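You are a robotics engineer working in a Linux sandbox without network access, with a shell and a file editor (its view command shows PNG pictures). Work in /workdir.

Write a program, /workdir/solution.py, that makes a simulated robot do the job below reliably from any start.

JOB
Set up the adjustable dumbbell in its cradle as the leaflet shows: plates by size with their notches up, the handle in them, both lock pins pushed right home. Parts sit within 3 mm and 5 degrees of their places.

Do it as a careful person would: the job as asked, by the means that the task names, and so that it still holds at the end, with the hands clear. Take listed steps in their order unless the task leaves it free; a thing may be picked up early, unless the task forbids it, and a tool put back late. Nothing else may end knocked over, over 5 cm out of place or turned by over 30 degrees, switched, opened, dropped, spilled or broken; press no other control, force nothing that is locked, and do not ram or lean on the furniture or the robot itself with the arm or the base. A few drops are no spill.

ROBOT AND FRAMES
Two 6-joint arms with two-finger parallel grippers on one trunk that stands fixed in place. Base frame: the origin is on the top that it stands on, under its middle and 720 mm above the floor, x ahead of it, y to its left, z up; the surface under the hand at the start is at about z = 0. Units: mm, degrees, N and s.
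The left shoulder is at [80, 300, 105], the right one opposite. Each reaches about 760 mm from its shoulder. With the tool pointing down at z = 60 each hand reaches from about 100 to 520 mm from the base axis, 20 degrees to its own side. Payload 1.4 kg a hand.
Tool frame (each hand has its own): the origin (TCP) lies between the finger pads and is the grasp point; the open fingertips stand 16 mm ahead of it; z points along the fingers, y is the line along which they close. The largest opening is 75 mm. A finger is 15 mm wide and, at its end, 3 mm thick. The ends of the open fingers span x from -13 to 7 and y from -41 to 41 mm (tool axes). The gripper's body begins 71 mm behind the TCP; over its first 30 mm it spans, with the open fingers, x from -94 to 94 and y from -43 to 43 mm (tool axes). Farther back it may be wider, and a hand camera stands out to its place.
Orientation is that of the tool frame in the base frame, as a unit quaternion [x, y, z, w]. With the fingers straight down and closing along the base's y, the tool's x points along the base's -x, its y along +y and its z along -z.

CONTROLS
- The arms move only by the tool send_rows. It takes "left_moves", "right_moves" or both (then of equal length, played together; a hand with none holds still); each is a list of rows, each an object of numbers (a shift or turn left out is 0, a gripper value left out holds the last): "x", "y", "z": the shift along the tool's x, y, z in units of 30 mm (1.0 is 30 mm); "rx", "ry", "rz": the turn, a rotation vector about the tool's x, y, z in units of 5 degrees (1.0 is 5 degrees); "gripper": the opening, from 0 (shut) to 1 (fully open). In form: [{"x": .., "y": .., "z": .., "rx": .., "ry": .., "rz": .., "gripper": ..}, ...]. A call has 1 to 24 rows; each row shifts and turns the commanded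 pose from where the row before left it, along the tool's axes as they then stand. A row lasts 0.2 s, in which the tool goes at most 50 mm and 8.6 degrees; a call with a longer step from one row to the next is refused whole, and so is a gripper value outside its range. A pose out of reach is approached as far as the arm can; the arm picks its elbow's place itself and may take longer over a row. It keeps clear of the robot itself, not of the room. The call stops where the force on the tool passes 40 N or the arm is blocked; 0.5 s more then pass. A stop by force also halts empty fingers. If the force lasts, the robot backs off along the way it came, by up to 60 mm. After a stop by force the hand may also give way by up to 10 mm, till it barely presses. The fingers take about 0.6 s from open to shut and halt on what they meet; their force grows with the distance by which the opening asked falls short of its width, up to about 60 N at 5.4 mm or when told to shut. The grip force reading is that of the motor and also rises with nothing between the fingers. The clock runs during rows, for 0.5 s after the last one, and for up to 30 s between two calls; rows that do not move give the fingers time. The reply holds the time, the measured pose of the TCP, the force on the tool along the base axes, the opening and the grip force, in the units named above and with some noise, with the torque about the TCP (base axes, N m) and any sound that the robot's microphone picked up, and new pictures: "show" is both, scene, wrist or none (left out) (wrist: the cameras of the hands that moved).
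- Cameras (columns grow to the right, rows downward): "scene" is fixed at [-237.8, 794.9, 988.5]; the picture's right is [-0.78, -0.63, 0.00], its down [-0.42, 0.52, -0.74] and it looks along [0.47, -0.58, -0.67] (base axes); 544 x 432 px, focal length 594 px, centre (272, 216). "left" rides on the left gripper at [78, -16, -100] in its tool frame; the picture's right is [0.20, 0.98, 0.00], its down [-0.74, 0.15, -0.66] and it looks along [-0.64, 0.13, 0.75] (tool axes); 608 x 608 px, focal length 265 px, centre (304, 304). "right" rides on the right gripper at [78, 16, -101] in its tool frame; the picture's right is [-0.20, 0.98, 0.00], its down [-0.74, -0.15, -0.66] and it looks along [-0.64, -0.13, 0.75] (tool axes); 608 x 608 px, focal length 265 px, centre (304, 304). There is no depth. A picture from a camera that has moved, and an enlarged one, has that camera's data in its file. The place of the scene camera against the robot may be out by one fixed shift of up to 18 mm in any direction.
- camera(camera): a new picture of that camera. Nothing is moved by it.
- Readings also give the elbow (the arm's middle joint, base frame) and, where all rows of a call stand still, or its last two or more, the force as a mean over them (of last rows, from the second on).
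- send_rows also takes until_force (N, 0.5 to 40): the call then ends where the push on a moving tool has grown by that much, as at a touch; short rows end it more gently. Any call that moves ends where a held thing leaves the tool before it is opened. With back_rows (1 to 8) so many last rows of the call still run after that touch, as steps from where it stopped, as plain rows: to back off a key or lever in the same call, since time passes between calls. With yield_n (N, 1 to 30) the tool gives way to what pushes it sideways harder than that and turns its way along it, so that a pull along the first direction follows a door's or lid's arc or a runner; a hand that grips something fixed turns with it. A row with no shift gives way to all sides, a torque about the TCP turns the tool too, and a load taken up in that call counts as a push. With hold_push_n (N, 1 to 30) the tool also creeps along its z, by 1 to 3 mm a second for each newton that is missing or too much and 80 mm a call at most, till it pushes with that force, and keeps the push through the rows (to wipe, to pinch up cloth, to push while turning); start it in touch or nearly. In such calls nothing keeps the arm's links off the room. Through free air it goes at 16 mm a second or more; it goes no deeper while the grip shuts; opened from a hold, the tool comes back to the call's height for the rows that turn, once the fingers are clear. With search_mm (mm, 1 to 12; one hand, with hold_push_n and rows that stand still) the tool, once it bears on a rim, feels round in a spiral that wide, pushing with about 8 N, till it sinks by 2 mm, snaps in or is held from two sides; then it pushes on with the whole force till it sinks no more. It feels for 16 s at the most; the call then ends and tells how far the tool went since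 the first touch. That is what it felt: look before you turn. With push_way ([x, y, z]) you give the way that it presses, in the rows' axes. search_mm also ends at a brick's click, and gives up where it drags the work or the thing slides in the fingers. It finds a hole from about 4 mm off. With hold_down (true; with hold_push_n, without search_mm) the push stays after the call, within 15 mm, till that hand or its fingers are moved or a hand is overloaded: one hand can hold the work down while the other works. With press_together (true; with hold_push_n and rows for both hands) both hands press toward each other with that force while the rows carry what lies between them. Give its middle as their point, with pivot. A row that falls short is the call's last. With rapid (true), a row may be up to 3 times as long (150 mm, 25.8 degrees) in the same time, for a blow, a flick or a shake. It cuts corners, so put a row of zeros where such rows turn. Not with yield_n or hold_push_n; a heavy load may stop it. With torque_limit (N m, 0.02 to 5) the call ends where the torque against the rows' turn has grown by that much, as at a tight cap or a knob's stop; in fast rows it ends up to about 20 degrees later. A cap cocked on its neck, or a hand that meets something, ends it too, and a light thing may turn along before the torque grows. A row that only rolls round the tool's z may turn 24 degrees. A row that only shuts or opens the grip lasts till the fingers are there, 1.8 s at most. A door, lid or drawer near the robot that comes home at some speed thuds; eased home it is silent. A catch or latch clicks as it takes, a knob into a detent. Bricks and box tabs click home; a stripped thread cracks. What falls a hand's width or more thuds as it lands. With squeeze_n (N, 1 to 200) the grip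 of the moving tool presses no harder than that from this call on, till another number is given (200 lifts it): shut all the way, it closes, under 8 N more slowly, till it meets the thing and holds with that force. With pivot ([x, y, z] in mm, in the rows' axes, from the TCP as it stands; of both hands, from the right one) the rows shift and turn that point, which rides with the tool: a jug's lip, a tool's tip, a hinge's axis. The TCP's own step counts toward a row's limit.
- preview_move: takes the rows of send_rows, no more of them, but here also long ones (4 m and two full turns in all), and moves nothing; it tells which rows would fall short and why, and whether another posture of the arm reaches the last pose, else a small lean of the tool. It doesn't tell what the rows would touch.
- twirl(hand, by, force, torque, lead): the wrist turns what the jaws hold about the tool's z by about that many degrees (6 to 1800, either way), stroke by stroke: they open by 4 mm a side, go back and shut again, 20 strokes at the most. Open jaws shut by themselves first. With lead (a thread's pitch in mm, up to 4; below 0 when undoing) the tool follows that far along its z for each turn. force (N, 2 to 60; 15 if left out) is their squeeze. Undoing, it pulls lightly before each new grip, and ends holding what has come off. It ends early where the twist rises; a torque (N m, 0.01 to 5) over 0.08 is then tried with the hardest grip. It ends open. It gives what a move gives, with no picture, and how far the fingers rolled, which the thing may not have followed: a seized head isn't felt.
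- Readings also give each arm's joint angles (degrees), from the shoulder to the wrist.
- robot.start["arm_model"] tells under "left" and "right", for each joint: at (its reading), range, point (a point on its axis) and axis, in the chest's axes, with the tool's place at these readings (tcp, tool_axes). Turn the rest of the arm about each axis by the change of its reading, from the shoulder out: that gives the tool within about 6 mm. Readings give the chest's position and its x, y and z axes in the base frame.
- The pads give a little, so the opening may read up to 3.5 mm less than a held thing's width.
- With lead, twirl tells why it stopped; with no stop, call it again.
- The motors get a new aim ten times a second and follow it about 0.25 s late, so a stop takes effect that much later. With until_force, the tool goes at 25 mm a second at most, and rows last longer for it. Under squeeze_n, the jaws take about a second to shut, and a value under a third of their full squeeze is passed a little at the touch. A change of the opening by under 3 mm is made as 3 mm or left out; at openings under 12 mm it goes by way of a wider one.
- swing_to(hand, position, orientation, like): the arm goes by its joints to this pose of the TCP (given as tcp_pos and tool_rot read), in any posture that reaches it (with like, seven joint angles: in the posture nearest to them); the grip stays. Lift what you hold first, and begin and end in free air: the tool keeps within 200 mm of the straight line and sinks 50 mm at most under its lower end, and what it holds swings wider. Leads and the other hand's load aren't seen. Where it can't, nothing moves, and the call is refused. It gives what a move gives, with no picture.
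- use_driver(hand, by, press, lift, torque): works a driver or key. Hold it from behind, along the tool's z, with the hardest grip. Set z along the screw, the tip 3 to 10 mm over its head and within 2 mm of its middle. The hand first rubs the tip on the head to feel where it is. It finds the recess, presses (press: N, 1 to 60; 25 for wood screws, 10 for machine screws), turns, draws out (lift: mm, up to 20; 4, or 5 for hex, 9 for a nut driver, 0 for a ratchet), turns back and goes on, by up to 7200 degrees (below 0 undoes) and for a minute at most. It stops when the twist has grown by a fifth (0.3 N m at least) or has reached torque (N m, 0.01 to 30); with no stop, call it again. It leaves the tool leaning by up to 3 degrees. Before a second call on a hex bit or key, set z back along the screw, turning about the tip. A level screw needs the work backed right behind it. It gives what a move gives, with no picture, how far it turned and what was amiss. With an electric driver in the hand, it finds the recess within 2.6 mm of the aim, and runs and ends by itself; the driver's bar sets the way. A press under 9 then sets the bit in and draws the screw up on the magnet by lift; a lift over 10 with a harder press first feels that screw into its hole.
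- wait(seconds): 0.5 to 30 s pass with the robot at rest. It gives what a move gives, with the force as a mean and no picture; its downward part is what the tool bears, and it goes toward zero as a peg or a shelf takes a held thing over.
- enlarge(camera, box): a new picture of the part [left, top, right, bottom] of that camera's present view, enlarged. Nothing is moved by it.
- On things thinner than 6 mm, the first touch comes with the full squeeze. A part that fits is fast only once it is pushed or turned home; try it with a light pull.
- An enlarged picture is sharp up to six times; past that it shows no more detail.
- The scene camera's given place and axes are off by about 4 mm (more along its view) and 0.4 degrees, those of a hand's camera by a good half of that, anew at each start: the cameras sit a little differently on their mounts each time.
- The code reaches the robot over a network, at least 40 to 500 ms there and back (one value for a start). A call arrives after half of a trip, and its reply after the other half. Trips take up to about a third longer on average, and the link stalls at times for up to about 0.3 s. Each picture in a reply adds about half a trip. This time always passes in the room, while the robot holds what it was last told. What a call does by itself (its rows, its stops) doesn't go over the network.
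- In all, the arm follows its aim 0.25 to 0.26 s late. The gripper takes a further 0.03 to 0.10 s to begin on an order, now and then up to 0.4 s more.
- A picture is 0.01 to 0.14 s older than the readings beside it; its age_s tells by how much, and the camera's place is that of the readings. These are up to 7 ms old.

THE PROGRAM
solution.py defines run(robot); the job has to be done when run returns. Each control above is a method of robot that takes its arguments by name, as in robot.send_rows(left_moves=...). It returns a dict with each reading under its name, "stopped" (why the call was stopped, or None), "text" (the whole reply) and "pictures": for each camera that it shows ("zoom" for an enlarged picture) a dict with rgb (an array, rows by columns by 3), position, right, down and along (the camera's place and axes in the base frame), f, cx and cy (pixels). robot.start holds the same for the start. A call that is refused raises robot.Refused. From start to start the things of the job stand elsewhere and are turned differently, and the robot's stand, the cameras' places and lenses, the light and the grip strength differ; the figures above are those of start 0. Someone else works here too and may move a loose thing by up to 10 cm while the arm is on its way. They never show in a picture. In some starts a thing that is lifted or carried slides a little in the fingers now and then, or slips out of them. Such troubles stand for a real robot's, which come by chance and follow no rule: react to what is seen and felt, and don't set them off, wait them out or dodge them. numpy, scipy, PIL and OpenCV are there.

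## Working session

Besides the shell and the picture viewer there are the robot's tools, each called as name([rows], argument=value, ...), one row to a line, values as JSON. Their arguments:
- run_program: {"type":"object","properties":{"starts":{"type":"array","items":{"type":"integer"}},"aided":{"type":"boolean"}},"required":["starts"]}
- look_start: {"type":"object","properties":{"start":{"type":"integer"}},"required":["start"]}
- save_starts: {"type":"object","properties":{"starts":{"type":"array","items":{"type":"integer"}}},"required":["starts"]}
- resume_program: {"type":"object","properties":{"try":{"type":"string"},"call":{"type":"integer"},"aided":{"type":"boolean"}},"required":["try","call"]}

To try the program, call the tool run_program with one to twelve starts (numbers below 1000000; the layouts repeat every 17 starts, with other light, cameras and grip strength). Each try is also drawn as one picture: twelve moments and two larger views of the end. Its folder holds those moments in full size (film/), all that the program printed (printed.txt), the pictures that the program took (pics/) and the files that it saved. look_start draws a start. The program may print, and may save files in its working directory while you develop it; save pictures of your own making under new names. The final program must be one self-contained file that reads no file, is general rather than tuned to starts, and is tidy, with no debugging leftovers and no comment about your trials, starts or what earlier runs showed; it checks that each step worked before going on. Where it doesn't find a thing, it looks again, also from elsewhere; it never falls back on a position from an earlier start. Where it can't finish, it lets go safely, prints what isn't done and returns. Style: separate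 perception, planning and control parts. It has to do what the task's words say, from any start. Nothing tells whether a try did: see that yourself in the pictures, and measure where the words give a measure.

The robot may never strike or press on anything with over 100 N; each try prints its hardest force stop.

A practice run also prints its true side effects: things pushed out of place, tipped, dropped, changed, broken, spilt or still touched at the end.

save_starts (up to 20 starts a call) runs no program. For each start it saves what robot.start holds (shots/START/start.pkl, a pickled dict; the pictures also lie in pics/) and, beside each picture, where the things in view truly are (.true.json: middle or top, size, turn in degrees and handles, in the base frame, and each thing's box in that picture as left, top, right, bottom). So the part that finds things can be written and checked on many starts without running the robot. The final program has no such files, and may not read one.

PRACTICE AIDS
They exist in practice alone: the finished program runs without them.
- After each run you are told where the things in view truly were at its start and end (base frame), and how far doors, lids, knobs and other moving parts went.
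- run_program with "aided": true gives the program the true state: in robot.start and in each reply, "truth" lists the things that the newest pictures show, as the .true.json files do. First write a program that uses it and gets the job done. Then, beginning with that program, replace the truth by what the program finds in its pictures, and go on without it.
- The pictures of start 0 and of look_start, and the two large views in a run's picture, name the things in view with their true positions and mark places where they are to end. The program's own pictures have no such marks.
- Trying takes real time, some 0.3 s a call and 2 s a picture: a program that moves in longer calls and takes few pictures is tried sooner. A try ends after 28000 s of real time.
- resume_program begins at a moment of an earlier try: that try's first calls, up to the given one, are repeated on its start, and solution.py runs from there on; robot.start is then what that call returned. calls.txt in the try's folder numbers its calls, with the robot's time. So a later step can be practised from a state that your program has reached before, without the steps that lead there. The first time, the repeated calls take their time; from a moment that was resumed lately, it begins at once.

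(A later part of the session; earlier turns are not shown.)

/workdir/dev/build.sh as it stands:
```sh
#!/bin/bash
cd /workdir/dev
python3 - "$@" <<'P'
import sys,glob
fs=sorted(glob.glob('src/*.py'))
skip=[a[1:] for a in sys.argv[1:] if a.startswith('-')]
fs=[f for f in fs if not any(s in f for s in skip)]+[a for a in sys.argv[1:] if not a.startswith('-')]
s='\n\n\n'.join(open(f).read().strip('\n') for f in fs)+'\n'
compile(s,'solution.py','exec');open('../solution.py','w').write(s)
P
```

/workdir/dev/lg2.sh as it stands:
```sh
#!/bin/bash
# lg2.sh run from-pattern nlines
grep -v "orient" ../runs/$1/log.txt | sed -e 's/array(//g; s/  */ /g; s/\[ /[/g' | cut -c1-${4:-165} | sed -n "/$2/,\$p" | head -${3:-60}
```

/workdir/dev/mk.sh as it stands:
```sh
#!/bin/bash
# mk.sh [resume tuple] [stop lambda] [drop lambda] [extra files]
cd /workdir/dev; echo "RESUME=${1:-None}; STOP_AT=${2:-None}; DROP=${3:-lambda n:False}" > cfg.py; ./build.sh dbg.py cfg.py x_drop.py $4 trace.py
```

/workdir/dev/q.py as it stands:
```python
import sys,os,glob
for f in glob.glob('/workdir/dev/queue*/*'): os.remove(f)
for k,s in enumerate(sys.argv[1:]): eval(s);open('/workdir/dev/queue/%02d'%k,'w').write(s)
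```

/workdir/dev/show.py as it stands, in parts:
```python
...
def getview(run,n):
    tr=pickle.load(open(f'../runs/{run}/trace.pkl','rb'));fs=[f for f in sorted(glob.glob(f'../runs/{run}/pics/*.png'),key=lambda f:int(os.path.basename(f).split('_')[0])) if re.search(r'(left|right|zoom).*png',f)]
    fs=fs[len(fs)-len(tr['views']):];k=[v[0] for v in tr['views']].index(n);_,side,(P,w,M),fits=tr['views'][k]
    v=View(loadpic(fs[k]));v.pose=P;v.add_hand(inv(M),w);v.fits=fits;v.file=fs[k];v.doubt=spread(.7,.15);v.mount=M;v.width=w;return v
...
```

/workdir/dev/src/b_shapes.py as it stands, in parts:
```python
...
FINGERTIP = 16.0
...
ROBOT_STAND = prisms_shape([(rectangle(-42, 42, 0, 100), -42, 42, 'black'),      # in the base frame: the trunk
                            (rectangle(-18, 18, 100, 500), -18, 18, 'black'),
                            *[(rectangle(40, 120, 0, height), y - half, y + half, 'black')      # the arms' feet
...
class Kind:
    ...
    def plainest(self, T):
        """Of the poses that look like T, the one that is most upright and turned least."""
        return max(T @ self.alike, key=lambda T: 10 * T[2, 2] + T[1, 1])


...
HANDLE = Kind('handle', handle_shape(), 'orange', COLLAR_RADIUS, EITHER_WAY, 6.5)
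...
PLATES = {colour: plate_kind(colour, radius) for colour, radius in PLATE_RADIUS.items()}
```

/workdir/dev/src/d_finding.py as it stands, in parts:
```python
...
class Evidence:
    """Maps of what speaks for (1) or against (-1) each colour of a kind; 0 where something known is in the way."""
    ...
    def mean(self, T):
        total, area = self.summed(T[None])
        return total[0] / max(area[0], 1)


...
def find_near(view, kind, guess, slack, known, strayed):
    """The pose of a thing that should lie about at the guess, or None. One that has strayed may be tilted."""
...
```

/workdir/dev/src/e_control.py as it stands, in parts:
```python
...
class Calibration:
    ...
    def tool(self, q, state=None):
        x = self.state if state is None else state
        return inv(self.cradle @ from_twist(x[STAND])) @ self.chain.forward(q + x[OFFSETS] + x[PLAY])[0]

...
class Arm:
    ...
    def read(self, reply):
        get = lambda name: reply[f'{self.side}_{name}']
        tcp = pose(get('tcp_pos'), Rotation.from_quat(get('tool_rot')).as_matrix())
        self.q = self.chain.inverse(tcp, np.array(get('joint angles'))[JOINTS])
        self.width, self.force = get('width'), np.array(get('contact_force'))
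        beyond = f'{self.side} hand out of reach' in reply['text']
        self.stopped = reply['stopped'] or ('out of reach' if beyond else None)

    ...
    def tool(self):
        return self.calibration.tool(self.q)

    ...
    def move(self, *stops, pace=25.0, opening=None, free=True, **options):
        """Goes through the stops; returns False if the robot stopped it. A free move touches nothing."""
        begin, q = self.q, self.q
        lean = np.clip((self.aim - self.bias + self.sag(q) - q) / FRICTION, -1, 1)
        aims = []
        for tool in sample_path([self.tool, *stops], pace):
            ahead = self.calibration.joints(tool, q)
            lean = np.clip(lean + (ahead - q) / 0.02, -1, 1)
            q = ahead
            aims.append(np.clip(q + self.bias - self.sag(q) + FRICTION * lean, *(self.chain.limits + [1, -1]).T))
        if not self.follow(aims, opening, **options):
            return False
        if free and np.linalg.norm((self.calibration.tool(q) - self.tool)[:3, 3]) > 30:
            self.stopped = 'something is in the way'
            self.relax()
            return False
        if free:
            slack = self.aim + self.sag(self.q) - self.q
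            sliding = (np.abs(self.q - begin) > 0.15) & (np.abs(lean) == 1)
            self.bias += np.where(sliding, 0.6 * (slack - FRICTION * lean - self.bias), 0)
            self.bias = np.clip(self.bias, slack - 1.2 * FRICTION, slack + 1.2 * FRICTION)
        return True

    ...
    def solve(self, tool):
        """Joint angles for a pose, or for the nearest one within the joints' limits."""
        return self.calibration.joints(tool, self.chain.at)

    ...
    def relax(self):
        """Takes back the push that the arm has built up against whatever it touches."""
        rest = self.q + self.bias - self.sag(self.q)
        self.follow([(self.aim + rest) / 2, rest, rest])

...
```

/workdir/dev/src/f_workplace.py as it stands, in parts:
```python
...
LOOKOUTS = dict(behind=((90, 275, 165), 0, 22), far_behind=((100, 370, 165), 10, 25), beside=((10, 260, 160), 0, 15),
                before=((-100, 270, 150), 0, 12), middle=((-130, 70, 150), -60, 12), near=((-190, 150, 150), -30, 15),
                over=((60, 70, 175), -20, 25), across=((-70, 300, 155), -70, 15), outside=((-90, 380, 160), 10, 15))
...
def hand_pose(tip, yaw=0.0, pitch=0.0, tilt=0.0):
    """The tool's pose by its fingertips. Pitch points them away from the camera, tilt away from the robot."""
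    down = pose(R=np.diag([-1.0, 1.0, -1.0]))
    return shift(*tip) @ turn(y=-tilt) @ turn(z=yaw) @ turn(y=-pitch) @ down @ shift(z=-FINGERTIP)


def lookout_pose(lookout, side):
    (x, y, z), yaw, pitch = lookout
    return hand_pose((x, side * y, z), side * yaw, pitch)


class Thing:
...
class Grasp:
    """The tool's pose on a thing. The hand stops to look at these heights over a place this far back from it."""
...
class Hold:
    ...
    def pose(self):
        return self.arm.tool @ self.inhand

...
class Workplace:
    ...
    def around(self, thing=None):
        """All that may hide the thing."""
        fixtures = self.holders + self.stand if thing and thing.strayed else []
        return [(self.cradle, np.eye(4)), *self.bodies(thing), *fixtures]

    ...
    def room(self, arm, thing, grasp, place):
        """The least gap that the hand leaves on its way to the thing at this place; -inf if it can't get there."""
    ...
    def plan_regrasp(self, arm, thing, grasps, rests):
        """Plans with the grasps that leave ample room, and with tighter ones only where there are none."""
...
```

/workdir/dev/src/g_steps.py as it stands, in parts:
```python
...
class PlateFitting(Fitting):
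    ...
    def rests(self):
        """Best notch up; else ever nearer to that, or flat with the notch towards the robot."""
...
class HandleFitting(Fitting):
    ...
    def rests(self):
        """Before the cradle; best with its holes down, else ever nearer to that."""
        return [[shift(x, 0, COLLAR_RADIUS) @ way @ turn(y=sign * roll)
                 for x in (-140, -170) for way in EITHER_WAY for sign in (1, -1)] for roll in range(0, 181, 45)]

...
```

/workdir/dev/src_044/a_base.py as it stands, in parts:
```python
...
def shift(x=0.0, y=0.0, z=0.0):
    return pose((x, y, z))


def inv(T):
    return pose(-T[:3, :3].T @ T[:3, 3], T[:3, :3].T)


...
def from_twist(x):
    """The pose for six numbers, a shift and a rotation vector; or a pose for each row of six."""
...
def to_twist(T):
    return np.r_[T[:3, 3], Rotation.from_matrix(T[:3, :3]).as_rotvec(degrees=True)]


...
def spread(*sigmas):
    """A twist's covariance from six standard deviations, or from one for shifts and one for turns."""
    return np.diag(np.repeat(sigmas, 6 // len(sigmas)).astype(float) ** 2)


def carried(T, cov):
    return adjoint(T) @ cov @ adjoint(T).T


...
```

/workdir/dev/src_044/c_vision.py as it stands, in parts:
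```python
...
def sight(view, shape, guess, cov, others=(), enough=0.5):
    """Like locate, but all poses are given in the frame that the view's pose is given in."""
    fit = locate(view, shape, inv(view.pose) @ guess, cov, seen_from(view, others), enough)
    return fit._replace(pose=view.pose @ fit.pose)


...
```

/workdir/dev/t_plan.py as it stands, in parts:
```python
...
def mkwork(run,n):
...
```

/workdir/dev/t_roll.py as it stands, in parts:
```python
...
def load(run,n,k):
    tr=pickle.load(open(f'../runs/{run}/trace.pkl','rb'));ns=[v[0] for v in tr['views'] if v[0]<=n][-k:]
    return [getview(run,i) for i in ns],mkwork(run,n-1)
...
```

```bash
cd /workdir/dev; export OMP_NUM_THREADS=1; python3 - <<'E'
s=open('src/e_control.py').read()
s=s.replace("""            self.stopped = 'something is in the way'
            self.relax()
""","""            self.relax()
            self.stopped = 'something is in the way'
""");open('src/e_control.py','w').write(s)
E
cat > t_x.py <<'E'
from t_plan import *
run='044_start526'
for n,T in((333,[1.5,-83,60.5,-.5,45.3,.2]),(348,[1.5,-82.6,60.5,-.3,45.4,.3]),(363,[1.4,-82.8,60.5,-.4,45.5,.3])):
    w=mkwork(run,n);v=getview(run,n);T=from_twist(T);t=Thing(PLATES['black'],T);t.strayed=True
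    w.loose=[x for x in w.loose if not x.strayed];known=w.around(t)
    fit=sight(v,t.kind.shape,T,carried(inv(T),v.doubt)+spread(2,2),known,enough=.4)
    p=find_near(v,t.kind,T,5,known,True)
    print(n,round(fit.support,2),fit.count,to_twist(fit.pose).round(1),Evidence(v,t.kind,known,True).mean(fit.pose),None if p is None else to_twist(p).round(1))
run='044_start527';w=mkwork(run,311);w.loose=[x for x in w.loose if not x.strayed];w.seats={};f=PlateFitting(w,'blue',-1,2);a=w.arms[-1]
w.arms[1].q=w.arms[1].solve(lookout_pose(LOOKOUTS['outside'],1))
for T in ([149.7,-48.4,5,25.7,-113.1,-113.1],[-9.8,-263.1,5,-90,0,0],[-6.6,-354.2,5,-90,0,0]):
    t=Thing(f.kind,from_twist(T));t.strayed=True;w.loose.append(t)
    for k in range(4):
        t0=time.time();g,rest=w.plan_regrasp(a,t,f.other_grasps,f.rests());print(g.width,to_twist(g.pose).round(),to_twist(rest).round(),'up',rest[:3,2].round(2),round(time.time()-t0,1));t.pose=f.kind.plainest(rest)
        if t.pose[2,2]>.97: break
    w.loose.remove(t);print()
run='044_start528';w=mkwork(run,659);w.seats={};f=HandleFitting(w);t=[x for x in w.loose+w.lost if x.kind is HANDLE][0];t.pose=from_twist([-275.5,-5.9,40,0,0,-18.2])
w.arms[1].q=w.arms[1].solve(lookout_pose(LOOKOUTS['outside'],1));a=w.arms[-1]
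g=Grasp(hand_pose((0,0,0),90,8,16)@shift(z=FINGERTIP-3),28,60,(100,50),0);print(w.room(a,t,g,t.pose),[round(w.room(a,t,g,t.pose)) for g in f.other_grasps if w.room(a,t,g,t.pose)>-99])
g,rest=w.plan_regrasp(a,t,f.other_grasps,f.rests());print(g.tool(t.pose)[:3].round(2),to_twist(rest))
for x in (-212,-200,-180): t.pose=from_twist([x,20,40,0,0,0]);print(x,w.room(a,t,Grasp(hand_pose((0,0,0),90,8,16)@shift(z=FINGERTIP-3),28,60,(100,50),0),t.pose))
E
python3 -W ignore t_x.py
```

```text
333 0.51 136 [  1.8 -83.   60.4   0.4  46.   -1.1] 0.01740961720404661 [  1.8 -83.   60.4   0.4  46.   -1.1]
348 0.52 128 [  1.8 -83.   60.3   0.3  45.9  -1.2] 0.024723435776514646 [  1.8 -83.   60.3   0.3  45.9  -1.2]
363 0.52 129 [  1.8 -83.   60.5   0.4  46.   -1. ] 0.025027830357206283 [  1.8 -83.   60.5   0.4  46.   -1. ]
34.0 [ 29.  13.  15.  84. -84.  59.] [ -10. -265.    5.   69.  -69.  -69.] up [-1. -0.  0.] 0.6
34.0 [ 29. -13.  18. -94. -94. -49.] [ -10. -265.   46.    0.    0.  -25.] up [0. 0. 1.] 0.6

34.0 [-29. -11.  11. -69. -69. -69.] [ -40. -390.    5.  -69.  -69.   69.] up [-1. -0.  0.] 0.8
34.0 [-29. -13.  18. -94. -94. -49.] [ -10. -265.   46.    0.    0.    0.] up [0. 0. 1.] 0.4

34.0 [-29. -13.  15. -84. -84. -59.] [ -10. -265.    5.  -69.  -69.   69.] up [-1. -0.  0.] 0.6
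34.0 [ 29. -13.  18. -94. -94. -49.] [ -10. -265.   46.    0.    0.  -25.] up [0. 0. 1.] 0.6

-44.98934896802609 [-45, -45, -45, -39, -12, -16, -19, -22]Traceback (most recent call last):
  File "/workdir/dev/t_x.py", line 20, in <module>
    g,rest=w.plan_regrasp(a,t,f.other_grasps,f.rests());print(g.tool(t.pose)[:3].round(2),to_twist(rest))
           ~~~~~~~~~~~~~~^^^^^^^^^^^^^^^^^^^^^^^^^^^^^^
  File "/workdir/dev/src/f_workplace.py", line 349, in plan_regrasp
    self.lose(thing, 'lies where the hand has no room')
    ~~~~~~~~~^^^^^^^^^^^^^^^^^^^^^^^^^^^^^^^^^^^^^^^^^^
  File "/workdir/dev/src/f_workplace.py", line 191, in lose
    raise Trouble(f'the {thing.kind.name} {why}')
core.Trouble: the handle lies where the hand has no room
```

```bash
cd /workdir/dev; export OMP_NUM_THREADS=1; cat > t_x.py <<'E'
from t_plan import *
run='044_start528';w=mkwork(run,659);w.seats={};f=HandleFitting(w);t=[x for x in w.loose+w.lost if x.kind is HANDLE][0]
w.arms[1].q=w.arms[1].solve(lookout_pose(LOOKOUTS['outside'],1));a=w.arms[-1];B=a.calibration.base;print(B[:3,3])
U=Grasp(hand_pose((0,0,0),90,8,16)@shift(z=FINGERTIP-3),28,60,(100,50),0)
for x in (75,90,105,120,138,160):
  for y in (-60,0,50):
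    t.pose=B@shift(x,y,0);t.pose[2,3]=40
    R={(tilt,yaw):round(w.room(a,t,g,t.pose)) for (tilt,yaw),g in zip(product(range(0,360,15),(90,-90)),f.other_grasps) if w.room(a,t,g,t.pose)>-99}
    print(x,y,round(w.room(a,t,U,t.pose)),R)
E
python3 -W ignore t_x.py; grep -h '"dumbbell handle"' -A6 ../shots/*/pics/*scene.true.json 2>/dev/null | head -0; python3 - <<'E'
import glob,json
S=set()
for f in glob.glob('/workdir/shots/*/pics/*scene*.true.json'):
    d=json.load(open(f));d=d['things'] if isinstance(d,dict) else d
    for t in d:
        if t['name']=='dumbbell handle': S.add((tuple(t['centre']),t.get('yaw')))
print(sorted(S))
E
```

```text
[-337.43   18.2    -2.01]
75 -60 -44 {(0, 90): -30, (15, 90): -45, (30, 90): -45, (45, 90): -36, (60, 90): -38, (300, 90): -20, (315, 90): 4, (330, 90): 1, (345, 90): -9}
75 0 -45 {(0, 90): -30, (15, 90): -44, (30, 90): -44, (45, 90): -40, (60, 90): -40, (300, 90): -21, (315, 90): -2, (330, 90): -4, (345, 90): -9}
75 50 -29 {(0, 90): -28, (15, 90): -31, (30, 90): -30, (45, 90): -25, (60, 90): -24, (300, 90): -20, (315, 90): 6, (330, 90): 3, (345, 90): -2}
90 -60 -45 {(0, 90): -15, (15, 90): -44, (30, 90): -45, (45, 90): -43, (60, 90): -43, (300, 90): -24, (315, 90): 10, (330, 90): 9, (345, 90): 4}
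90 0 -45 {(0, 90): -15, (15, 90): -45, (30, 90): -44, (45, 90): -43, (60, 90): -41, (300, 90): -30, (315, 90): 10, (330, 90): 10, (345, 90): 4}
90 50 -29 {(0, 90): -15, (15, 90): -31, (30, 90): -31, (45, 90): -27, (60, 90): -24, (300, 90): -28, (315, 90): 10, (330, 90): 10, (345, 90): 6}
105 -60 -45 {(0, 90): 0, (15, 90): -45, (30, 90): -45, (45, 90): -44, (60, 90): -46, (300, 90): -24, (315, 90): 10, (330, 90): 10, (345, 90): 10}
105 0 -45 {(0, 90): 0, (15, 90): -45, (30, 90): -45, (45, 90): -45, (60, 90): -43, (300, 90): -38, (315, 90): 10, (330, 90): 10, (345, 90): 10}
105 50 -30 {(0, 90): 0, (15, 90): -31, (30, 90): -31, (45, 90): -30, (60, 90): -29, (300, 90): -37, (315, 90): 10, (330, 90): 10, (345, 90): 10}
120 -60 -39 {(0, 90): 10, (15, 90): -40, (30, 90): -44, (45, 90): -45, (60, 90): -46, (300, 90): -23, (315, 90): 4, (330, 90): 10, (345, 90): 10}
120 0 -37 {(0, 90): 10, (15, 90): -39, (30, 90): -44, (45, 90): -45, (60, 90): -44, (300, 90): -43, (315, 90): 7, (330, 90): 10, (345, 90): 10}
120 50 -29 {(0, 90): 10, (15, 90): -31, (30, 90): -32, (45, 90): -30, (60, 90): -29, (315, 90): 7, (330, 90): 10, (345, 90): 10}
138 -60 -25 {(0, 90): 10, (15, 90): -25, (30, 90): -45, (45, 90): -45, (60, 90): -44, (300, 90): -23, (315, 90): -9, (330, 90): 10, (345, 90): 10}
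138 0 -23 {(0, 90): 10, (15, 90): -23, (30, 90): -44, (45, 90): -44, (60, 90): -45, (315, 90): -6, (330, 90): 10, (345, 90): 10}
138 50 -22 {(0, 90): 10, (15, 90): -22, (30, 90): -31, (45, 90): -31, (60, 90): -43, (315, 90): -5, (330, 90): 10, (345, 90): 10}
160 -60 -8 {(0, 90): 10, (15, 90): -8, (30, 90): -44, (45, 90): -45, (60, 90): -45, (315, 90): -16, (330, 90): 10, (345, 90): 10}
160 0 -6 {(0, 90): 10, (15, 90): -6, (30, 90): -44, (45, 90): -45, (60, 90): -45, (315, 90): -18, (330, 90): 10, (345, 90): 10}
160 50 -4 {(0, 90): 10, (15, 90): -4, (30, 90): -31, (45, 90): -31, (60, 90): -45, (315, 90): -21, (330, 90): 10, (345, 90): 10}
[((138.0, -9.0, 40.0), 96.0), ((140.0, -50.0, 40.0), 96.0), ((148.0, -12.0, 40.0), -82.0), ((163.0, -16.0, 40.0), -95.0), ((175.0, -45.0, 40.0), -105.0), ((182.0, -49.0, 40.0), -88.0), ((182.0, -30.0, 40.0), -107.0), ((189.0, -31.0, 40.0), -65.0), ((196.0, -13.0, 40.0), 105.0), ((202.0, -42.0, 40.0), -92.0), ((203.0, -51.0, 40.0), 68.0), ((210.0, 0.0, 40.0), -111.0), ((215.0, -26.0, 40.0), -92.0), ((217.0, 23.0, 40.0), -79.0), ((224.0, -39.0, 40.0), 78.0), ((229.0, -9.0, 40.0), -94.0), ((249.0, -92.0, 40.0), 87.0)]
```

```bash
cd /workdir/dev; sed -i "s/(rectangle(-18, 18, 100, 500), -18, 18, 'black')/(rectangle(-10, 10, 100, 500), -10, 10, 'black')/" src/b_shapes.py; python3 - <<'E'
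import glob,json
for f in sorted(glob.glob('/workdir/shots/*/pics/*scene*.true.json')):
    d=json.load(open(f));d=d['things'] if isinstance(d,dict) else d
    for t in d:
        if t['name']=='dumbbell handle' and t['centre'][0]<150: print(f.split('/')[3],t['centre'])
E
grep -h SCENARIO ../runs/043*/log.txt ../runs/042*/log.txt | cut -c1-260
```

```text
11 [140.0, -50.0, 40.0]
14 [138.0, -9.0, 40.0]
15 [148.0, -12.0, 40.0]
SCENARIO {'handle': ('late', (0, 0, 105, 0, 0, 0)), '4 of the right': ('late', (0, 0, 70, 0, 0, 0))}
SCENARIO {'5 of the right': ('drop', (-20, 0, 90, 0, 0, 0)), '1 of the left': ('drop', (-40, -60, 110, 0, -8, 0)), 'left lock': ('late', (-30, 140, 15, 0, 0, 0))}
SCENARIO {'handle': ('late', (-30, 20, 110, 0, 0, 8)), '2 of the left': ('late', (-10, -20, 75, 0, -12, 0))}
SCENARIO {'6 of the left': ('believe', (40, -60, 0, 0, 0, 0), False), 'handle': ('believe', (-20, 80, 0, 0, 0, 25), False), 'left lock': ('believe', (50, 60, 0, 0, 0, 20), False), 'right lock': ('late', (-70, -172, 8, 0, 0, 0))}
SCENARIO {}
```

```bash
cd /workdir/dev; python3 q.py "{'2 of the right': ('late', (-20, 15, 85, 0, -12, 0)), 'handle': ('late', (-30, 20, 110, 0, 0, 8))}" "{'3 of the right': ('late', (20, -30, 110, 0, -10, 0)), 'left lock': ('late', (-30, 140, 15, 0, 0, 0))}" "{'1 of the left': ('late', (30, 40, 115, 0, -8, 0)), 'handle': ('late', (-75, 10, 108, 0, 0, 4))}" "{'4 of the left': ('drop', (-70, 10, 100, 25, 0, 0)), 'handle': ('believe', (60, 30, 0, 0, 0, 10), False)}"; ./mk.sh
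```

```text
(no output)
```

run_program(starts=[543,544,545,541], aided=true)

```text
start 543: the program ran to its end; ended at 359 s after 194 calls; force stops 0; side effects: none; picture: runs/045_start543/film.png
truly, at the start (base frame, mm): large weight plate middle [455.0, 312.0, 57.0], turned -90.0 degrees; large weight plate middle [455.0, 198.0, 57.0], turned -90.0 degrees; medium weight plate middle [455.0, 350.0, 51.0], turned -90.0 degrees; medium weight plate middle [455.0, 236.0, 51.0], turned -90.0 degrees; small weight plate middle [455.0, 160.0, 45.0], turned -90.0 degrees; small weight plate middle [455.0, 274.0, 45.0], turned -90.0 degrees; lock pin middle [230.0, 268.0, 12.0], turned -1.0 degrees; large weight plate middle [455.0, -390.0, 57.0], turned -90.0 degrees; large weight plate middle [455.0, -276.0, 57.0], turned -90.0 degrees; medium weight plate middle [455.0, -238.0, 51.0], turned -90.0 degrees; medium weight plate middle [455.0, -352.0, 51.0], turned -90.0 degrees; small weight plate middle [455.0, -200.0, 45.0], turned -90.0 degrees; small weight plate middle [455.0, -314.0, 45.0], turned -90.0 degrees; lock pin middle [230.0, -308.0, 12.0], turned -179.0 degrees; dumbbell handle middle [229.0, -9.0, 40.0], turned -94.0 degrees; steel handle weight middle [230.0, 495.0, 50.0], turned -90.0 degrees
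truly, at the end (base frame, mm): large weight plate middle [455.0, 312.0, 57.0], turned -90.0 degrees; large weight plate middle [455.0, 198.0, 57.0], turned -90.0 degrees; medium weight plate middle [455.0, 350.0, 51.0], turned -90.0 degrees; medium weight plate middle [455.0, 236.0, 51.0], turned -90.0 degrees; small weight plate middle [349.0, 133.0, 62.0], turned -90.0 degrees; small weight plate middle [350.0, 119.0, 62.0], turned -90.0 degrees; lock pin middle [230.0, 268.0, 12.0], turned -1.0 degrees; large weight plate middle [455.0, -390.0, 57.0], turned -90.0 degrees; large weight plate middle [455.0, -276.0, 57.0], turned -90.0 degrees; medium weight plate middle [455.0, -238.0, 51.0], turned -90.0 degrees; medium weight plate middle [455.0, -352.0, 51.0], turned -90.0 degrees; small weight plate middle [349.0, -173.0, 62.0], turned -90.0 degrees; small weight plate middle [333.0, -286.0, 40.0], turned 90.0 degrees; lock pin middle [230.0, -308.0, 12.0], turned -179.0 degrees; dumbbell handle middle [229.0, -9.0, 40.0], turned -94.0 degrees; steel handle weight middle [230.0, 495.0, 50.0], turned -90.0 degrees
Trouble: the red plate slipped out of the fingers.
Trouble: the right arm did not get there (stopped in row 5 (right hand): the arm was blocked; the commanded pose is now the measured one).
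Trouble: the right arm did not get there (stopped in row 5 (right hand): the arm was blocked; the commanded pose is now the measured one).
Trouble: the right arm did not get there (stopped in row 4 (right hand): the arm was blocked; the commanded pose is now the measured one).
Trouble: the right arm did not get there (out of reach).
Trouble: the right arm did not get there (out of reach).
Trouble: the right arm did not get there (out of reach).
Trouble: the right arm did not get there (out of reach).
Trouble: the right arm did not get there (out of reach).
Trouble: the right arm did not get there (out of reach).
Trouble: the right arm did not get there (out of reach).
Trouble: the right arm did not get there (out of reach).
Trouble: the right arm did not get there (out of reach).
Trouble: the right arm did not get there (out of reach).
Trouble: the right arm did not get there (out of reach).
Trouble: the right arm did not get there (out of reach).
Trouble: the right arm did not get there (out of reach).
Trouble: the right arm did not get there (out of reach).
Trouble: the right arm did not get there (out of reach).
Trouble: the right arm did not get there (out of reach).
Trouble: the right arm did not get there (out of reach).
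Trouble: the right arm did not get there (out of reach).
Trouble: the right arm did not get there (out of reach).
Trouble: the right arm did not get there (out of reach).
Not done: seat a red plate in slot 5 of the right end; seat a blue plate in slot 4 of the left end; seat a blue plate in slot 3 of the left end; seat a blue plate in slot 4 of the right end; seat a blue plate in slot 3 of the right end; seat a black plate in slot 2 of the left end; seat a black plate in slot 1 of the left end; seat a black plate in slot 2 of the right end; seat a black plate in slot 1 of the right end; lay the handle in the plates; push the left lock pin home; push the right lock pin home.

start 544: the program ran to its end; ended at 1733 s after 703 calls; force stops 0; side effects: none; picture: runs/045_start544/film.png
truly, at the start (base frame, mm): large weight plate middle [455.0, 312.0, 57.0], turned -90.0 degrees; large weight plate middle [455.0, 198.0, 57.0], turned -90.0 degrees; medium weight plate middle [455.0, 350.0, 51.0], turned -90.0 degrees; medium weight plate middle [455.0, 236.0, 51.0], turned -90.0 degrees; small weight plate middle [455.0, 160.0, 45.0], turned -90.0 degrees; small weight plate middle [455.0, 274.0, 45.0], turned -90.0 degrees; lock pin middle [230.0, 268.0, 12.0], turned -1.0 degrees; large weight plate middle [455.0, -390.0, 57.0], turned -90.0 degrees; large weight plate middle [455.0, -276.0, 57.0], turned -90.0 degrees; medium weight plate middle [455.0, -238.0, 51.0], turned -90.0 degrees; medium weight plate middle [455.0, -352.0, 51.0], turned -90.0 degrees; small weight plate middle [455.0, -200.0, 45.0], turned -90.0 degrees; small weight plate middle [455.0, -314.0, 45.0], turned -90.0 degrees; lock pin middle [230.0, -308.0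, 12.0], turned -179.0 degrees; dumbbell handle middle [182.0, -49.0, 40.0], turned -88.0 degrees; steel handle weight middle [230.0, 495.0, 50.0], turned -90.0 degrees
truly, at the end (base frame, mm): large weight plate middle [351.0, 64.0, 62.0], turned -90.0 degrees; large weight plate middle [350.0, 78.0, 62.0], turned -90.0 degrees; medium weight plate middle [349.0, 91.0, 62.0], turned -90.0 degrees; medium weight plate middle [349.0, 105.0, 62.0], turned -90.0 degrees; small weight plate middle [351.0, 133.0, 62.0], turned -90.0 degrees; small weight plate middle [350.0, 119.0, 62.0], turned -90.0 degrees; lock pin middle [230.0, 268.0, 12.0], turned -1.0 degrees; large weight plate middle [350.0, -104.0, 62.0], turned -90.0 degrees; large weight plate middle [350.0, -117.0, 62.0], turned -90.0 degrees; medium weight plate middle [350.0, -145.0, 62.0], turned -90.0 degrees; medium weight plate middle [349.0, -131.0, 62.0], turned -90.0 degrees; small weight plate middle [349.0, -173.0, 62.0], turned -90.0 degrees; small weight plate middle [350.0, -159.0, 62.0], turned -90.0 degrees; lock pin middle [230.0, -308.0, 12.0], turned -179.0 degrees; dumbbell handle middle [210.0, -21.0, 40.0], turned -90.0 degrees; steel handle weight middle [230.0, 495.0, 50.0], turned -90.0 degrees
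Trouble: the black plate was dropped on purpose.
Trouble: the handle was dropped on purpose.
Trouble: the handle has the wrong side up.
Trouble: the handle does not go into the notches.
Trouble: the handle does not go into the notches.
Trouble: the handle does not go into the notches.
Trouble: the handle does not go into the notches.
Trouble: the handle does not go into the notches.
Trouble: the handle does not go into the notches.
Trouble: the handle does not go into the notches.
Trouble: the handle does not go into the notches.
Trouble: the handle does not go into the notches.
Trouble: the handle does not go into the notches.
Not done: lay the handle in the plates; push the left lock pin home; push the right lock pin home.

start 545: the program ran to its end; ended at 1061 s after 542 calls; force stops 0; side effects: none; picture: runs/045_start545/film.png
truly, at the start (base frame, mm): large weight plate middle [455.0, 312.0, 57.0], turned -90.0 degrees; large weight plate middle [455.0, 198.0, 57.0], turned -90.0 degrees; medium weight plate middle [455.0, 350.0, 51.0], turned -90.0 degrees; medium weight plate middle [455.0, 236.0, 51.0], turned -90.0 degrees; small weight plate middle [455.0, 160.0, 45.0], turned -90.0 degrees; small weight plate middle [455.0, 274.0, 45.0], turned -90.0 degrees; lock pin middle [230.0, 268.0, 12.0], turned -1.0 degrees; large weight plate middle [455.0, -390.0, 57.0], turned -90.0 degrees; large weight plate middle [455.0, -276.0, 57.0], turned -90.0 degrees; medium weight plate middle [455.0, -238.0, 51.0], turned -90.0 degrees; medium weight plate middle [455.0, -352.0, 51.0], turned -90.0 degrees; small weight plate middle [455.0, -200.0, 45.0], turned -90.0 degrees; small weight plate middle [455.0, -314.0, 45.0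], turned -90.0 degrees; lock pin middle [230.0, -308.0, 12.0], turned -179.0 degrees; dumbbell handle middle [189.0, -31.0, 40.0], turned -65.0 degrees; white rope cord middle [417.0, 565.0, 3.0]
truly, at the end (base frame, mm): large weight plate middle [351.0, 64.0, 62.0], turned -90.0 degrees; large weight plate middle [350.0, 78.0, 62.0], turned -90.0 degrees; medium weight plate middle [350.0, 91.0, 62.0], turned -90.0 degrees; medium weight plate middle [350.0, 105.0, 62.0], turned -90.0 degrees; small weight plate middle [350.0, 132.0, 62.0], turned -90.0 degrees; small weight plate middle [350.0, 119.0, 62.0], turned -90.0 degrees; lock pin middle [350.0, 100.0, 35.0], turned 0.0 degrees; large weight plate middle [350.0, -104.0, 62.0], turned -90.0 degrees; large weight plate middle [350.0, -118.0, 62.0], turned -90.0 degrees; medium weight plate middle [350.0, -145.0, 62.0], turned -90.0 degrees; medium weight plate middle [350.0, -131.0, 62.0], turned -90.0 degrees; small weight plate middle [350.0, -172.0, 62.0], turned -90.0 degrees; small weight plate middle [350.0, -159.0, 62.0], turned -90.0 degrees; lock pin middle [350.0, -140.0, 35.0], turned 180.0 degrees; dumbbell handle middle [350.0, -20.0, 62.0], turned -90.0 degrees; dumbbell leaflet middle [620.0, -36.0, 133.0], turned -91.0 degrees
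Trouble: the black plate was dropped on purpose.
Trouble: the handle was dropped on purpose.
Trouble: the handle has the wrong side up.
The dumbbell is set up.

start 541: the program ran to its end; ended at 1067 s after 535 calls; force stops 0; side effects: none; picture: runs/045_start541/film.png
truly, at the start (base frame, mm): large weight plate middle [455.0, 312.0, 57.0], turned -90.0 degrees; large weight plate middle [455.0, 198.0, 57.0], turned -90.0 degrees; medium weight plate middle [455.0, 350.0, 51.0], turned -90.0 degrees; medium weight plate middle [455.0, 236.0, 51.0], turned -90.0 degrees; small weight plate middle [455.0, 160.0, 45.0], turned -90.0 degrees; small weight plate middle [455.0, 274.0, 45.0], turned -90.0 degrees; lock pin middle [230.0, 268.0, 12.0], turned -1.0 degrees; large weight plate middle [455.0, -390.0, 57.0], turned -90.0 degrees; large weight plate middle [455.0, -276.0, 57.0], turned -90.0 degrees; medium weight plate middle [455.0, -238.0, 51.0], turned -90.0 degrees; medium weight plate middle [455.0, -352.0, 51.0], turned -90.0 degrees; small weight plate middle [455.0, -200.0, 45.0], turned -90.0 degrees; small weight plate middle [455.0, -314.0, 45.0], turned -90.0 degrees; lock pin middle [230.0, -308.0, 12.0], turned -179.0 degrees; dumbbell handle middle [138.0, -9.0, 40.0], turned 96.0 degrees; steel handle weight middle [230.0, 495.0, 50.0], turned -90.0 degrees
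truly, at the end (base frame, mm): large weight plate middle [349.0, 64.0, 62.0], turned -90.0 degrees; large weight plate middle [350.0, 77.0, 62.0], turned -90.0 degrees; medium weight plate middle [349.0, 91.0, 62.0], turned -90.0 degrees; medium weight plate middle [350.0, 105.0, 62.0], turned 90.0 degrees; small weight plate middle [349.0, 132.0, 62.0], turned -90.0 degrees; small weight plate middle [349.0, 119.0, 62.0], turned -90.0 degrees; lock pin middle [349.0, 100.0, 35.0], turned -180.0 degrees; large weight plate middle [351.0, -104.0, 62.0], turned -90.0 degrees; large weight plate middle [350.0, -117.0, 62.0], turned -90.0 degrees; medium weight plate middle [351.0, -145.0, 62.0], turned -90.0 degrees; medium weight plate middle [350.0, -131.0, 62.0], turned -90.0 degrees; small weight plate middle [350.0, -172.0, 62.0], turned -90.0 degrees; small weight plate middle [350.0, -159.0, 62.0], turned -90.0 degrees; lock pin middle [351.0, -140.0, 35.0], turned 180.0 degrees; dumbbell handle middle [350.0, -20.0, 62.0], turned 90.0 degrees; dumbbell leaflet middle [627.0, 4.0, 133.0], turned -90.0 degrees
Trouble: the blue plate was dropped on purpose.
Trouble: the handle is not where it was.
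The dumbbell is set up.
```

```bash
cd /workdir/dev; grep -v "orient\|found\|^left\|^time" ../runs/045_start543/log.txt | sed -e 's/array(//g; s/  */ /g; s/\[ /[/g; s/stopped in row//; s/the commanded pose is now the measured one//' | sed -n '/slot 5 of the right end/,$p' | cut -c1-220 | head -60
```

```text
== seat a red plate in slot 5 of the right end call 100 t None real 218
 go 101 r [82. -294. 144.] err [-0.7 -1.8 3. -0.3 -0.4 -0.3] F [0.4 -0.1 0.4] w 26.7 
 sight 102 red 0.46 127 [104.5 -293.2 44.1 0.7 -0. 0.8] true-est [0.5 -0.8 0.9] y-90.0 t0
 go 103 r [80. -293. 107.] err [0. 1.5 -2.3 0.2 0.1 -0.3] F [-0.3 -0.6 0.9] w 26.7 
 sight 104 red 0.44 130 [105.5 -291.9 43.6 0.3 0.3 -0.4] true-est [-0.5 -2.1 1.4] y-90.0 t0
 go 105 r [81. -292. 87.] err [1.2 -0.5 0.3 -0. 0.1 0.1] F [-1.2 -0.1 0.3] w 26.7 
 grip 106 0 9.7 
 go 107 r [82. -293. 208.] err [6.7 -1.4 -49.2 -0.2 -1.8 0.2] F [-1. 0.3 -0.8] w 0.0 STOPPED  5 (right hand): the held thing left the tool;  q [-2. 12. 83. 61. 90. 0.]
 grip 108 0 0.0 
TROUBLE 108 the red plate slipped out of the fingers
== seat a red plate in slot 5 of the right end call 108 t 193.5 real 228
 go 109 r [-103. -270. 166.] err [-0.7 1.1 0.2 -0. -0.3 -0.1] F [0.7 0.2 0.8] w 74.5 
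 sight 110 yellow 0.44 143 [-117.5 -324.1 11.9 0.1 -0.1 -179.7] true-est [-2.3 -0.9 0.2] y-179.0 t90
 go 111 r [-132. -73. 166.] err [1.2 0.9 -1.7 -0.2 0.2 0.3] F [-1.1 -1.4 -0.5] w 74.5 
 sight 112 orange 0.56 332 [-120.1 12.1 39.2 0.5 0.2 -3.7] true-est [-0.9 -1.1 0.8] y-94.0 t0
 go 113 r [79. -294. 180.] err [1.7 -1.4 1.3 0.2 -0.4 -0.4] F [1.2 -0.1 0.5] w 74.5 
 go 115 r [100. -349. 180.] err [-1.8 -0.1 0. -0.2 0.3 0. ] F [-2.3 0.6 -0.8] w 74.5 
 go 117 r [100. -239. 180.] err [-0.7 0.3 -2.1 -0. 0.1 0.1] F [2. 0.4 1. ] w 74.5 
 sight 118 blue 0.57 130 [105.8 -335.6 48.7 -0.6 0.7 -0.6] true-est [-0.8 3.6 2.3] y-90.0 t0
 sight 118 blue 0.45 164 [106.7 -336. 51.2 -0.6 0.5 -0.7] true-est [-1.7 4. -0.2] y-90.0 t0
 sight 118 blue 0.58 137 [105.2 -331.2 50.9 -0.2 0.6 0.1] true-est [-0.2 -0.8 0.1] y-90.0 t0
 sight 118 blue 0.79 83 [105.9 -216.1 48.5 -1.4 0.4 -0.1] true-est [-0.9 -1.9 2.5] y-90.0 t0
 sight 118 blue 0.56 136 [106. -220.2 48.7 -0.6 0.3 0.2] true-est [-1. 2.2 2.3] y-90.0 t0
 sight 118 blue 0.49 150 [106.6 -220.6 50. -0.5 -0.3 0. ] true-est [-1.6 2.6 1. ] y-90.0 t0
 sight 118 black 0.83 153 [107.1 -374.9 56.5 1. 0.2 -1.3] true-est [-2.1 4.9 0.5] y-90.0 t0
 sight 118 black 0.76 159 [105.8 -374.1 54.7 -0.7 0.4 -0.8] true-est [-0.8 4.1 2.3] y-90.0 t0
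 sight 118 black 0.66 153 [105.8 -369.2 55.7 -0.7 0.7 -0.3] true-est [-0.8 -0.8 1.3] y-90.0 t0
 sight 118 black 0.44 148 [106. -256.5 54. -0.7 0.7 2.2] true-est [-1. 0.5 3. ] y-90.0 t0
 sight 118 black 0.50 179 [104.4 -255.2 56.7 -0.6 0.4 1.4] true-est [0.6 -0.8 0.3] y-90.0 t0
 sight 118 black 0.50 158 [105.6 -258. 57.8 -1.4 -0.2 0.2] true-est [-0.6 2. -0.8] y-90.0 t0
 sight 118 red 0.51 136 [59.4 -294.2 46.3 -89.2 3.1 155.1] true-est [0.6 2.2 -3.3] y-94.0 t58
 sight 118 red 0.69 128 [61.7 -293.3 44.9 -88.2 3.5 154.8] true-est [-1.7 1.3 -1.9] y-94.0 t58
 sight 118 red 0.64 153 [60.2 -292.5 43.5 -86. 3.7 154.2] true-est [-0.2 0.5 -0.5] y-94.0 t58
 stray 118 red plate 3 ([60.2, -292.5, 43.5, -2.5, -58.3, -3.5]), 'normal', [0.07, 1. , -0.01]), 'up', [-0.85, 0.07, 0.52]), 'true-est [-0.2 0.5 -0.5] y-94.0 t58')
 go 119 l [-94. 379. 175.] err [-0.4 0.4 -1.4 0.2 1.2 0.7] F [-0.3 -0.4 -1.1] w 75.0 
 plan 11 grasp [26. 0. 30. -0. -145. -0.] 10.0 tool [48. -291. 82. 5. 157. -2.] rest [-40. -390. 40. -0. -0. -155.]
 go 120 r [37. -290. 179.] err [-0.1 0.5 1. -0.1 0.1 -0.1] F [1.1 0.5 0.7] w 27.4 
 sight 121 red 0.42 124 [60.1 -292.9 42.3 -1.5 -58.1 -4.1] true-est [-0.1 0.9 0.7] y-94.0 t58
 go 122 r [37. -292. 108.] err [-0.1 -0.9 -0.4 0.2 0.3 0.3] F [-0.2 -0.2 0.5] w 27.4 
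 sight 123 red 0.44 121 [60.6 -293.1 42.2 -1.2 -58.4 -1.5] true-est [-0.6 1.1 0.8] y-94.0 t58
 go 124 r [45. -292. 90.] err [-0.5 -0.2 -0.5 -0.2 -0. -0.3] F [0.4 -0.3 1.1] w 27.4 
 sight 125 red 0.45 122 [60.8 -293.2 42.3 -4.4 -58.1 -2.1] true-est [-0.8 1.2 0.7] y-94.0 t58
 go 126 r [49. -291. 79.] err [-0.1 0.7 -0. 0.3 0. 0.2] F [-0.4 -0.6 0.2] w 27.4 
 grip 128 0 9.7 
 go 129 r [50. -290. 222.] err [0. 0.6 -0.4 -0. 0. 0. ] F [-1.2 -0.7 -4. ] w 9.7 
 go 132 r [-63. -401. 114.] err [-1.6 -2. -1.4 -0.4 0.6 0.2] F [-0.6 -0.8 -1.9] w 9.7 
 sight 133 red 0.48 106 [-39.2 -393.4 85.2 -0.9 0.6 -154.6] true-est [1.2 -0.6 -2.2] y115.0 t2
 go 134 r [-65. -401. 89.] err [0.5 0. -0.8 0.4 0.4 -0.2] F [-0.1 -1.2 -1.9] w 9.7 
 sight 135 red 0.48 99 [-40.2 -391.7 59. -0.5 1.5 -155.2] true-est [2.2 -0.3 -2. ] y115.0 t3
 go 136 r [-65. -401. 77.] err [0.8 1.2 0.5 0.1 0.1 0.4] F [0. 0. -3.1] w 9.7 
 go 137 r [-65. -401. 65.] err [2.5 -1.5 6.5 0.1 -1.5 -0.1] F [-0.7 -1.1 0.7] w 9.7 
 grip 139 27 26.7 
 go 140 r [-84. -413. 103.] err [1.3 0.3 2.9 -0.5 -0.7 -0.3] F [-0.5 0.6 -0.4] w 26.7 
 go 141 r [-83. -412. 159.] err [0.5 0.1 1.2 0.1 0. 0. ] F [-0.1 0.2 -0.3] w 26.7 
 go 142 r [-59. -402. 140.] err [-21.6 -9.9 21.6 71.2 29.5 -145.2] F [-0.1 -0.7 -0.5] w 26.7 STOPPED  5 (right hand): the arm was blocked;  q [-66. -11. 118. 72. 55. 75.]
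TROUBLE 142 the right arm did not get there ( 5 (right hand): the arm was blocked; )
== seat a red plate in slot 5 of the right end call 142 t 273.0 real 310
 go 143 l [-94. 379. 175.] err [-0.1 -0.9 0.3 0.1 -0.4 -0.1] F [-0.1 -0.6 1. ] w 75.0 
 go 144 r [-59. -402. 140.] err [-27.3 3.8 23.8 64.6 30.5 -136.4] F [-0.2 -0.7 0.8] w 26.7 STOPPED  5 (right hand): the arm was blocked;  q [-65. -9. 116. 76. 57. 65.]
TROUBLE 144 the right arm did not get there ( 5 (right hand): the arm was blocked; )
```

```bash
cd /workdir/dev; ./lg2.sh 045_start544 "wrong side up" 75 150 | grep -v found
```

```text
TROUBLE 455 the handle has the wrong side up
== lay the handle in the plates call 455 t 1071.5 real 1233
 go 456 l [-94. 379. 175.] err [0. -1.7 -0.4 -0.3 0.3 -0.3] F [-0.8 -0.6 -1.3] w 74.7 
 plan 4 grasp [-3. -0. 1. -83. 74. -55.] 28 tool [-138. -1. 43. 121. -124. -25.] rest [-140. 0. 40. 0. 45. 0.]
 go 457 r [-152. -9. 168.] err [1.5 -2.2 -1. -0.4 0.3 0. ] F [-0.1 -1.5 -0.6] w 59.9 
 go 458 r [-131. -5. 142.] err [-2.1 0.7 -0.7 -0.1 0. 0.2] F [0.4 0.2 0.2] w 50.0 
 sight 459 orange 0.56 340 [-137.5 1.4 38. 0.6 89.9 1.1] true-est [-0.5 -1.4 2. ] y-90.0 t90
 go 460 r [-129. -3. 72.] err [-0.8 -0.1 -2.6 -0.1 0.3 -0. ] F [0.4 1.6 -0.3] w 50.0 
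 sight 461 orange 0.51 267 [-138.3 0.3 39.9 -0.4 90.1 0.7] true-est [0.3 -0.3 0.1] y-90.0 t90
 go 462 r [-135. -1. 52.] err [0.1 -0.4 1.1 -0. -0.3 -0.1] F [-0.1 -0.6 -0.5] w 50.0 
 sight 463 orange 0.51 220 [-138.6 -0.1 40.2 -0.1 89.5 0.9] true-est [0.6 0.1 -0.2] y-90.0 t90
 go 464 r [-138. -0. 41.] err [-0.6 0.4 0.5 -0.1 0.2 -0.3] F [0.7 1. 1.3] w 50.0 
 grip 466 0 26.8 
 go 467 r [-139. -0. 184.] err [1.3 -0.1 1.9 6.3 -3.9 -2.4] F [1. 0.7 -7.3] w 26.8 
 go 468 r [-142. -0. 86.] err [-3.3 3.7 1.7 0.5 0.1 0.6] F [0.6 0.3 -4.4] w 26.8 
 sight 469 orange 0.60 153 [-144.4 3.7 84.8 0.2 46.1 0.7] true-est [-1.6 0.3 0.2] y-89.0 t46
 go 470 r [-142. -0. 62.] err [0.3 -0.7 -1.3 -0.4 0.1 0.2] F [-0.2 0.6 -5.4] w 26.8 
 sight 471 orange 0.50 153 [-139. 0.7 58.9 -0.4 45.3 0.3] true-est [-2. -0.7 0.1] y-90.0 t45
 go 472 r [-142. -0. 50.] err [-0.7 0.8 0.3 0.3 -0.1 0.2] F [0.1 0.7 -4.7] w 26.8 
 go 473 r [-142. -0. 38.] err [0.1 0.4 3.8 0.2 -0. -0.4] F [-1. 1. -0.4] w 26.8 
 grip 475 50 49.9 
 go 476 r [-162. -6. 75.] err [0.9 -1.8 0.3 -0.4 -0.5 -0.3] F [-0.3 -0.8 -0.2] w 49.9 
 plan 4 grasp [-1. -0. 3. -109. 105. -21.] 28 tool [-139. -1. 43. 121. -124. -25.] rest [-140. 0. 40. 0. 0. 0.]
 go 477 r [-161. -8. 171.] err [2. -1.2 -0.7 -0.6 0.3 0. ] F [0.6 -0.2 -1.6] w 49.9 
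 go 478 r [-131. -5. 142.] err [-3.3 -0.2 3. 0.2 -0.3 0.2] F [-0.2 0. 0.6] w 49.9 
 sight 479 orange 0.57 346 [-137.6 0.3 38.4 0.8 45.2 -0.1] true-est [-1.4 -1.3 1.6] y-90.0 t45
 go 480 r [-129. -4. 72.] err [-1.6 -0. -1.7 -0.5 0.5 -0.3] F [-0.8 0.2 0.4] w 49.9 
 sight 481 orange 0.52 268 [-138.4 -0.4 40. 0.1 45.4 0.1] true-est [-0.6 -0.6 -0. ] y-90.0 t45
 go 482 r [-135. -2. 52.] err [-0.2 0.4 0.1 0. -0.3 -0.1] F [0.4 0.3 0.6] w 49.9 
 sight 483 orange 0.49 219 [-138.8 -0.3 40.1 0.2 44.9 0. ] true-est [-0.2 -0.7 -0.1] y-90.0 t45
 go 484 r [-138. -1. 41.] err [0.2 -0.3 -0.8 0. -0.1 0.3] F [0.4 0.2 0.6] w 49.9 
 grip 486 0 27.7 
 go 487 r [-139. -2. 183.] err [2.5 0.7 1. 5.9 -4.1 -2. ] F [-0.2 -0.6 -6.9] w 27.7 
 go 488 r [-141. -1. 86.] err [-2.5 2.1 -0.5 0.2 0.1 0.2] F [-0.6 -1.1 -4.7] w 27.7 
 sight 489 orange 0.56 160 [-143.3 2.2 83. 0.4 1.4 0.4] true-est [-1.7 -1.2 0. ] y-90.0 t1
 go 490 r [-141. -1. 61.] err [-2. 0.5 -0.7 0.4 0.2 -0.1] F [-0.6 -0.8 -5.6] w 27.7 
 sight 491 orange 0.49 162 [-140.8 0.6 59.5 0.2 0.2 0.1] true-est [-2.2 -0.6 0.5] y-90.0 t1
 go 492 r [-141. -1. 49.] err [0. 0.5 0.5 0.4 0.1 0. ] F [0.1 0.6 -5.3] w 27.7 
 go 493 r [-141. -1. 37.] err [0.6 -0.1 3.7 0.1 -0.4 0. ] F [-1.9 0.8 -0.8] w 27.7 
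 grip 495 50 49.7 
 go 496 r [-161. -6. 74.] err [2.6 -3.3 -0.4 -0.9 -0.3 0.3] F [0.7 0.2 -0.2] w 49.7 
 go 497 r [-158. -9. 171.] err [1.8 -0.9 -1.2 -0.5 0.2 -0.1] F [-0.1 -1. -1.6] w 49.7 
 go 498 r [-141. -0. 143.] err [-2. 0.1 0.8 -0.4 -0. -0.2] F [-1. 0.5 0.5] w 59.8 
 sight 499 orange 0.57 339 [-136.8 0.7 37.5 1.1 -0.8 0.6] true-est [-2.2 -1.7 2.5] y-90.0 t0
 go 500 r [-138. 0. 93.] err [-1.2 -0.2 -1.3 0. -0.1 -0.2] F [-1.2 1. 0.8] w 59.8 
 sight 501 orange 0.53 298 [-138.1 0.3 38.6 1.3 0.2 0.6] true-est [-0.9 -1.3 1.4] y-90.0 t0
 go 502 r [-139. -0. 43.] err [-1.1 -0. 0.3 -0.1 -0.1 0.2] F [0.1 -0.7 0.6] w 59.8 
 grip 503 0 26.8 
 go 504 r [-141. 0. 172.] err [3.1 1.7 0.9 0.8 -0.1 -0.2] F [-0.6 -1.5 -7.2] w 26.8 
 sight 505 orange 0.59 173 [-135.7 1.3 170.1 0.9 0.2 0.4] true-est [-1.3 0.7 -0.1] y-90.0 t1
 go 506 l [-4. 244. 227.] err [-0.1 -1.1 -0.6 -0.1 0.1 0.1] F [-0.6 -0.7 -0.8] w 74.7 
 go 507 r [-1. 1. 172.] err [-0.8 0.6 3. 0.3 -0.1 -0.1] F [-0.7 -0.8 -6.5] w 26.8 
 sight 508 orange 0.50 166 [1.3 1.7 171.6 0.2 0.1 0.2] true-est [-2.3 -0.7 0.4] y-90.0 t0
 sight 509 orange 0.59 177 [0.9 0.7 171.9 0.4 0.1 0.1] true-est [-0.9 0.3 0.1] y-90.0 t0
 go 510 r [-1. 1. 165.] err [-1.2 1.4 -2.1 -0.3 0.3 0.1] F [0.7 1. -4. ] w 26.8 
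 sight 511 orange 0.49 170 [1.3 0.5 159.7 -0.7 0.4 0.1] true-est [-1.3 -0.5 0.3] y-90.0 t1
 sight 512 orange 0.58 202 [0.5 -0.8 160.4 -0.6 0.6 0. ] true-est [-0.5 0.8 -0.4] y-90.0 t1
 go 513 r [-0. 1. 145.] err [-0.3 0.1 -0.5 -0.1 -0.1 -0.1] F [1.8 2.4 -4.7] w 26.8 
 sight 514 orange 0.54 170 [2.1 0.8 141. -0.1 -0.2 -0. ] true-est [-1.1 -1.8 2. ] y-90.0 t1
 sight 515 orange 0.49 195 [1.5 -0.3 141.8 0.3 -0.1 -0.1] true-est [-0.5 -0.7 1.2] y-90.0 t1
 go 516 r [-1. 1. 131.] err [0.1 1.2 0.1 0.2 -0.4 -0.2] F [1.4 1.7 -5.9] w 26.8 
 sight 517 orange 0.58 171 [3. 1.1 128.1 -0.4 -0.5 0. ] true-est [-2. -2.1 1.9] y-90.0 t1
 sight 518 orange 0.51 196 [1.5 0.1 129.3 -0.3 -0.5 -0.1] true-est [-0.5 -1.1 0.7] y-90.0 t1
 go 519 r [0. 1. 95.] err [2. 2. 23.4 2.6 -1.8 -0.9] F [-3. -0.8 4.6] w 26.8 
 sight 520 orange 0.59 171 [4.8 3.2 116.7 3.5 -1.9 -0.2] true-est [-1.8 -1.2 2.3] y-90.0 t4
 sight 521 orange 0.51 189 [3.1 2. 118.2 4. -1.9 -0.4] true-est [-0.1 -0. 0.8] y-90.0 t4
TROUBLE 521 the handle does not go into the notches
== lay the handle in the plates call 521 t None real 1420
 go 522 r [3. 4. 172.] err [-0.4 0.1 -19.4 -2. 1.7 1. ] F [-1. -1.2 -6.4] w 26.8 
 sight 523 orange 0.54 171 [6. 2. 149.6 -2.3 1.7 0.9] true-est [-2. -1. 1.4] y-89.0 t2
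 go 524 l [-4. 244. 227.] err [-0.5 -0. 0.9 0.1 -0.2 -0. ] F [0.5 -0.6 1.2] w 74.7 
 go 525 r [-2. 1. 172.] err [2.3 -0.6 -9.9 -1.5 1. -0. ] F [1.5 0.2 -5.2] w 26.8 
 sight 526 orange 0.54 173 [4. -0.9 159.1 -1.4 0.9 -0.1] true-est [-1. -1.1 0.9] y-90.0 t1
 sight 527 orange 0.56 201 [3.2 -2.3 160.1 -1.1 1. -0.1] true-est [-1.2 0.3 -0.1] y-90.0 t1
 go 528 r [-1. 1. 165.] err [1.1 1.3 1.6 0.3 -0.4 -0.2] F [-0.3 0.3 -5.5] w 26.8 
```

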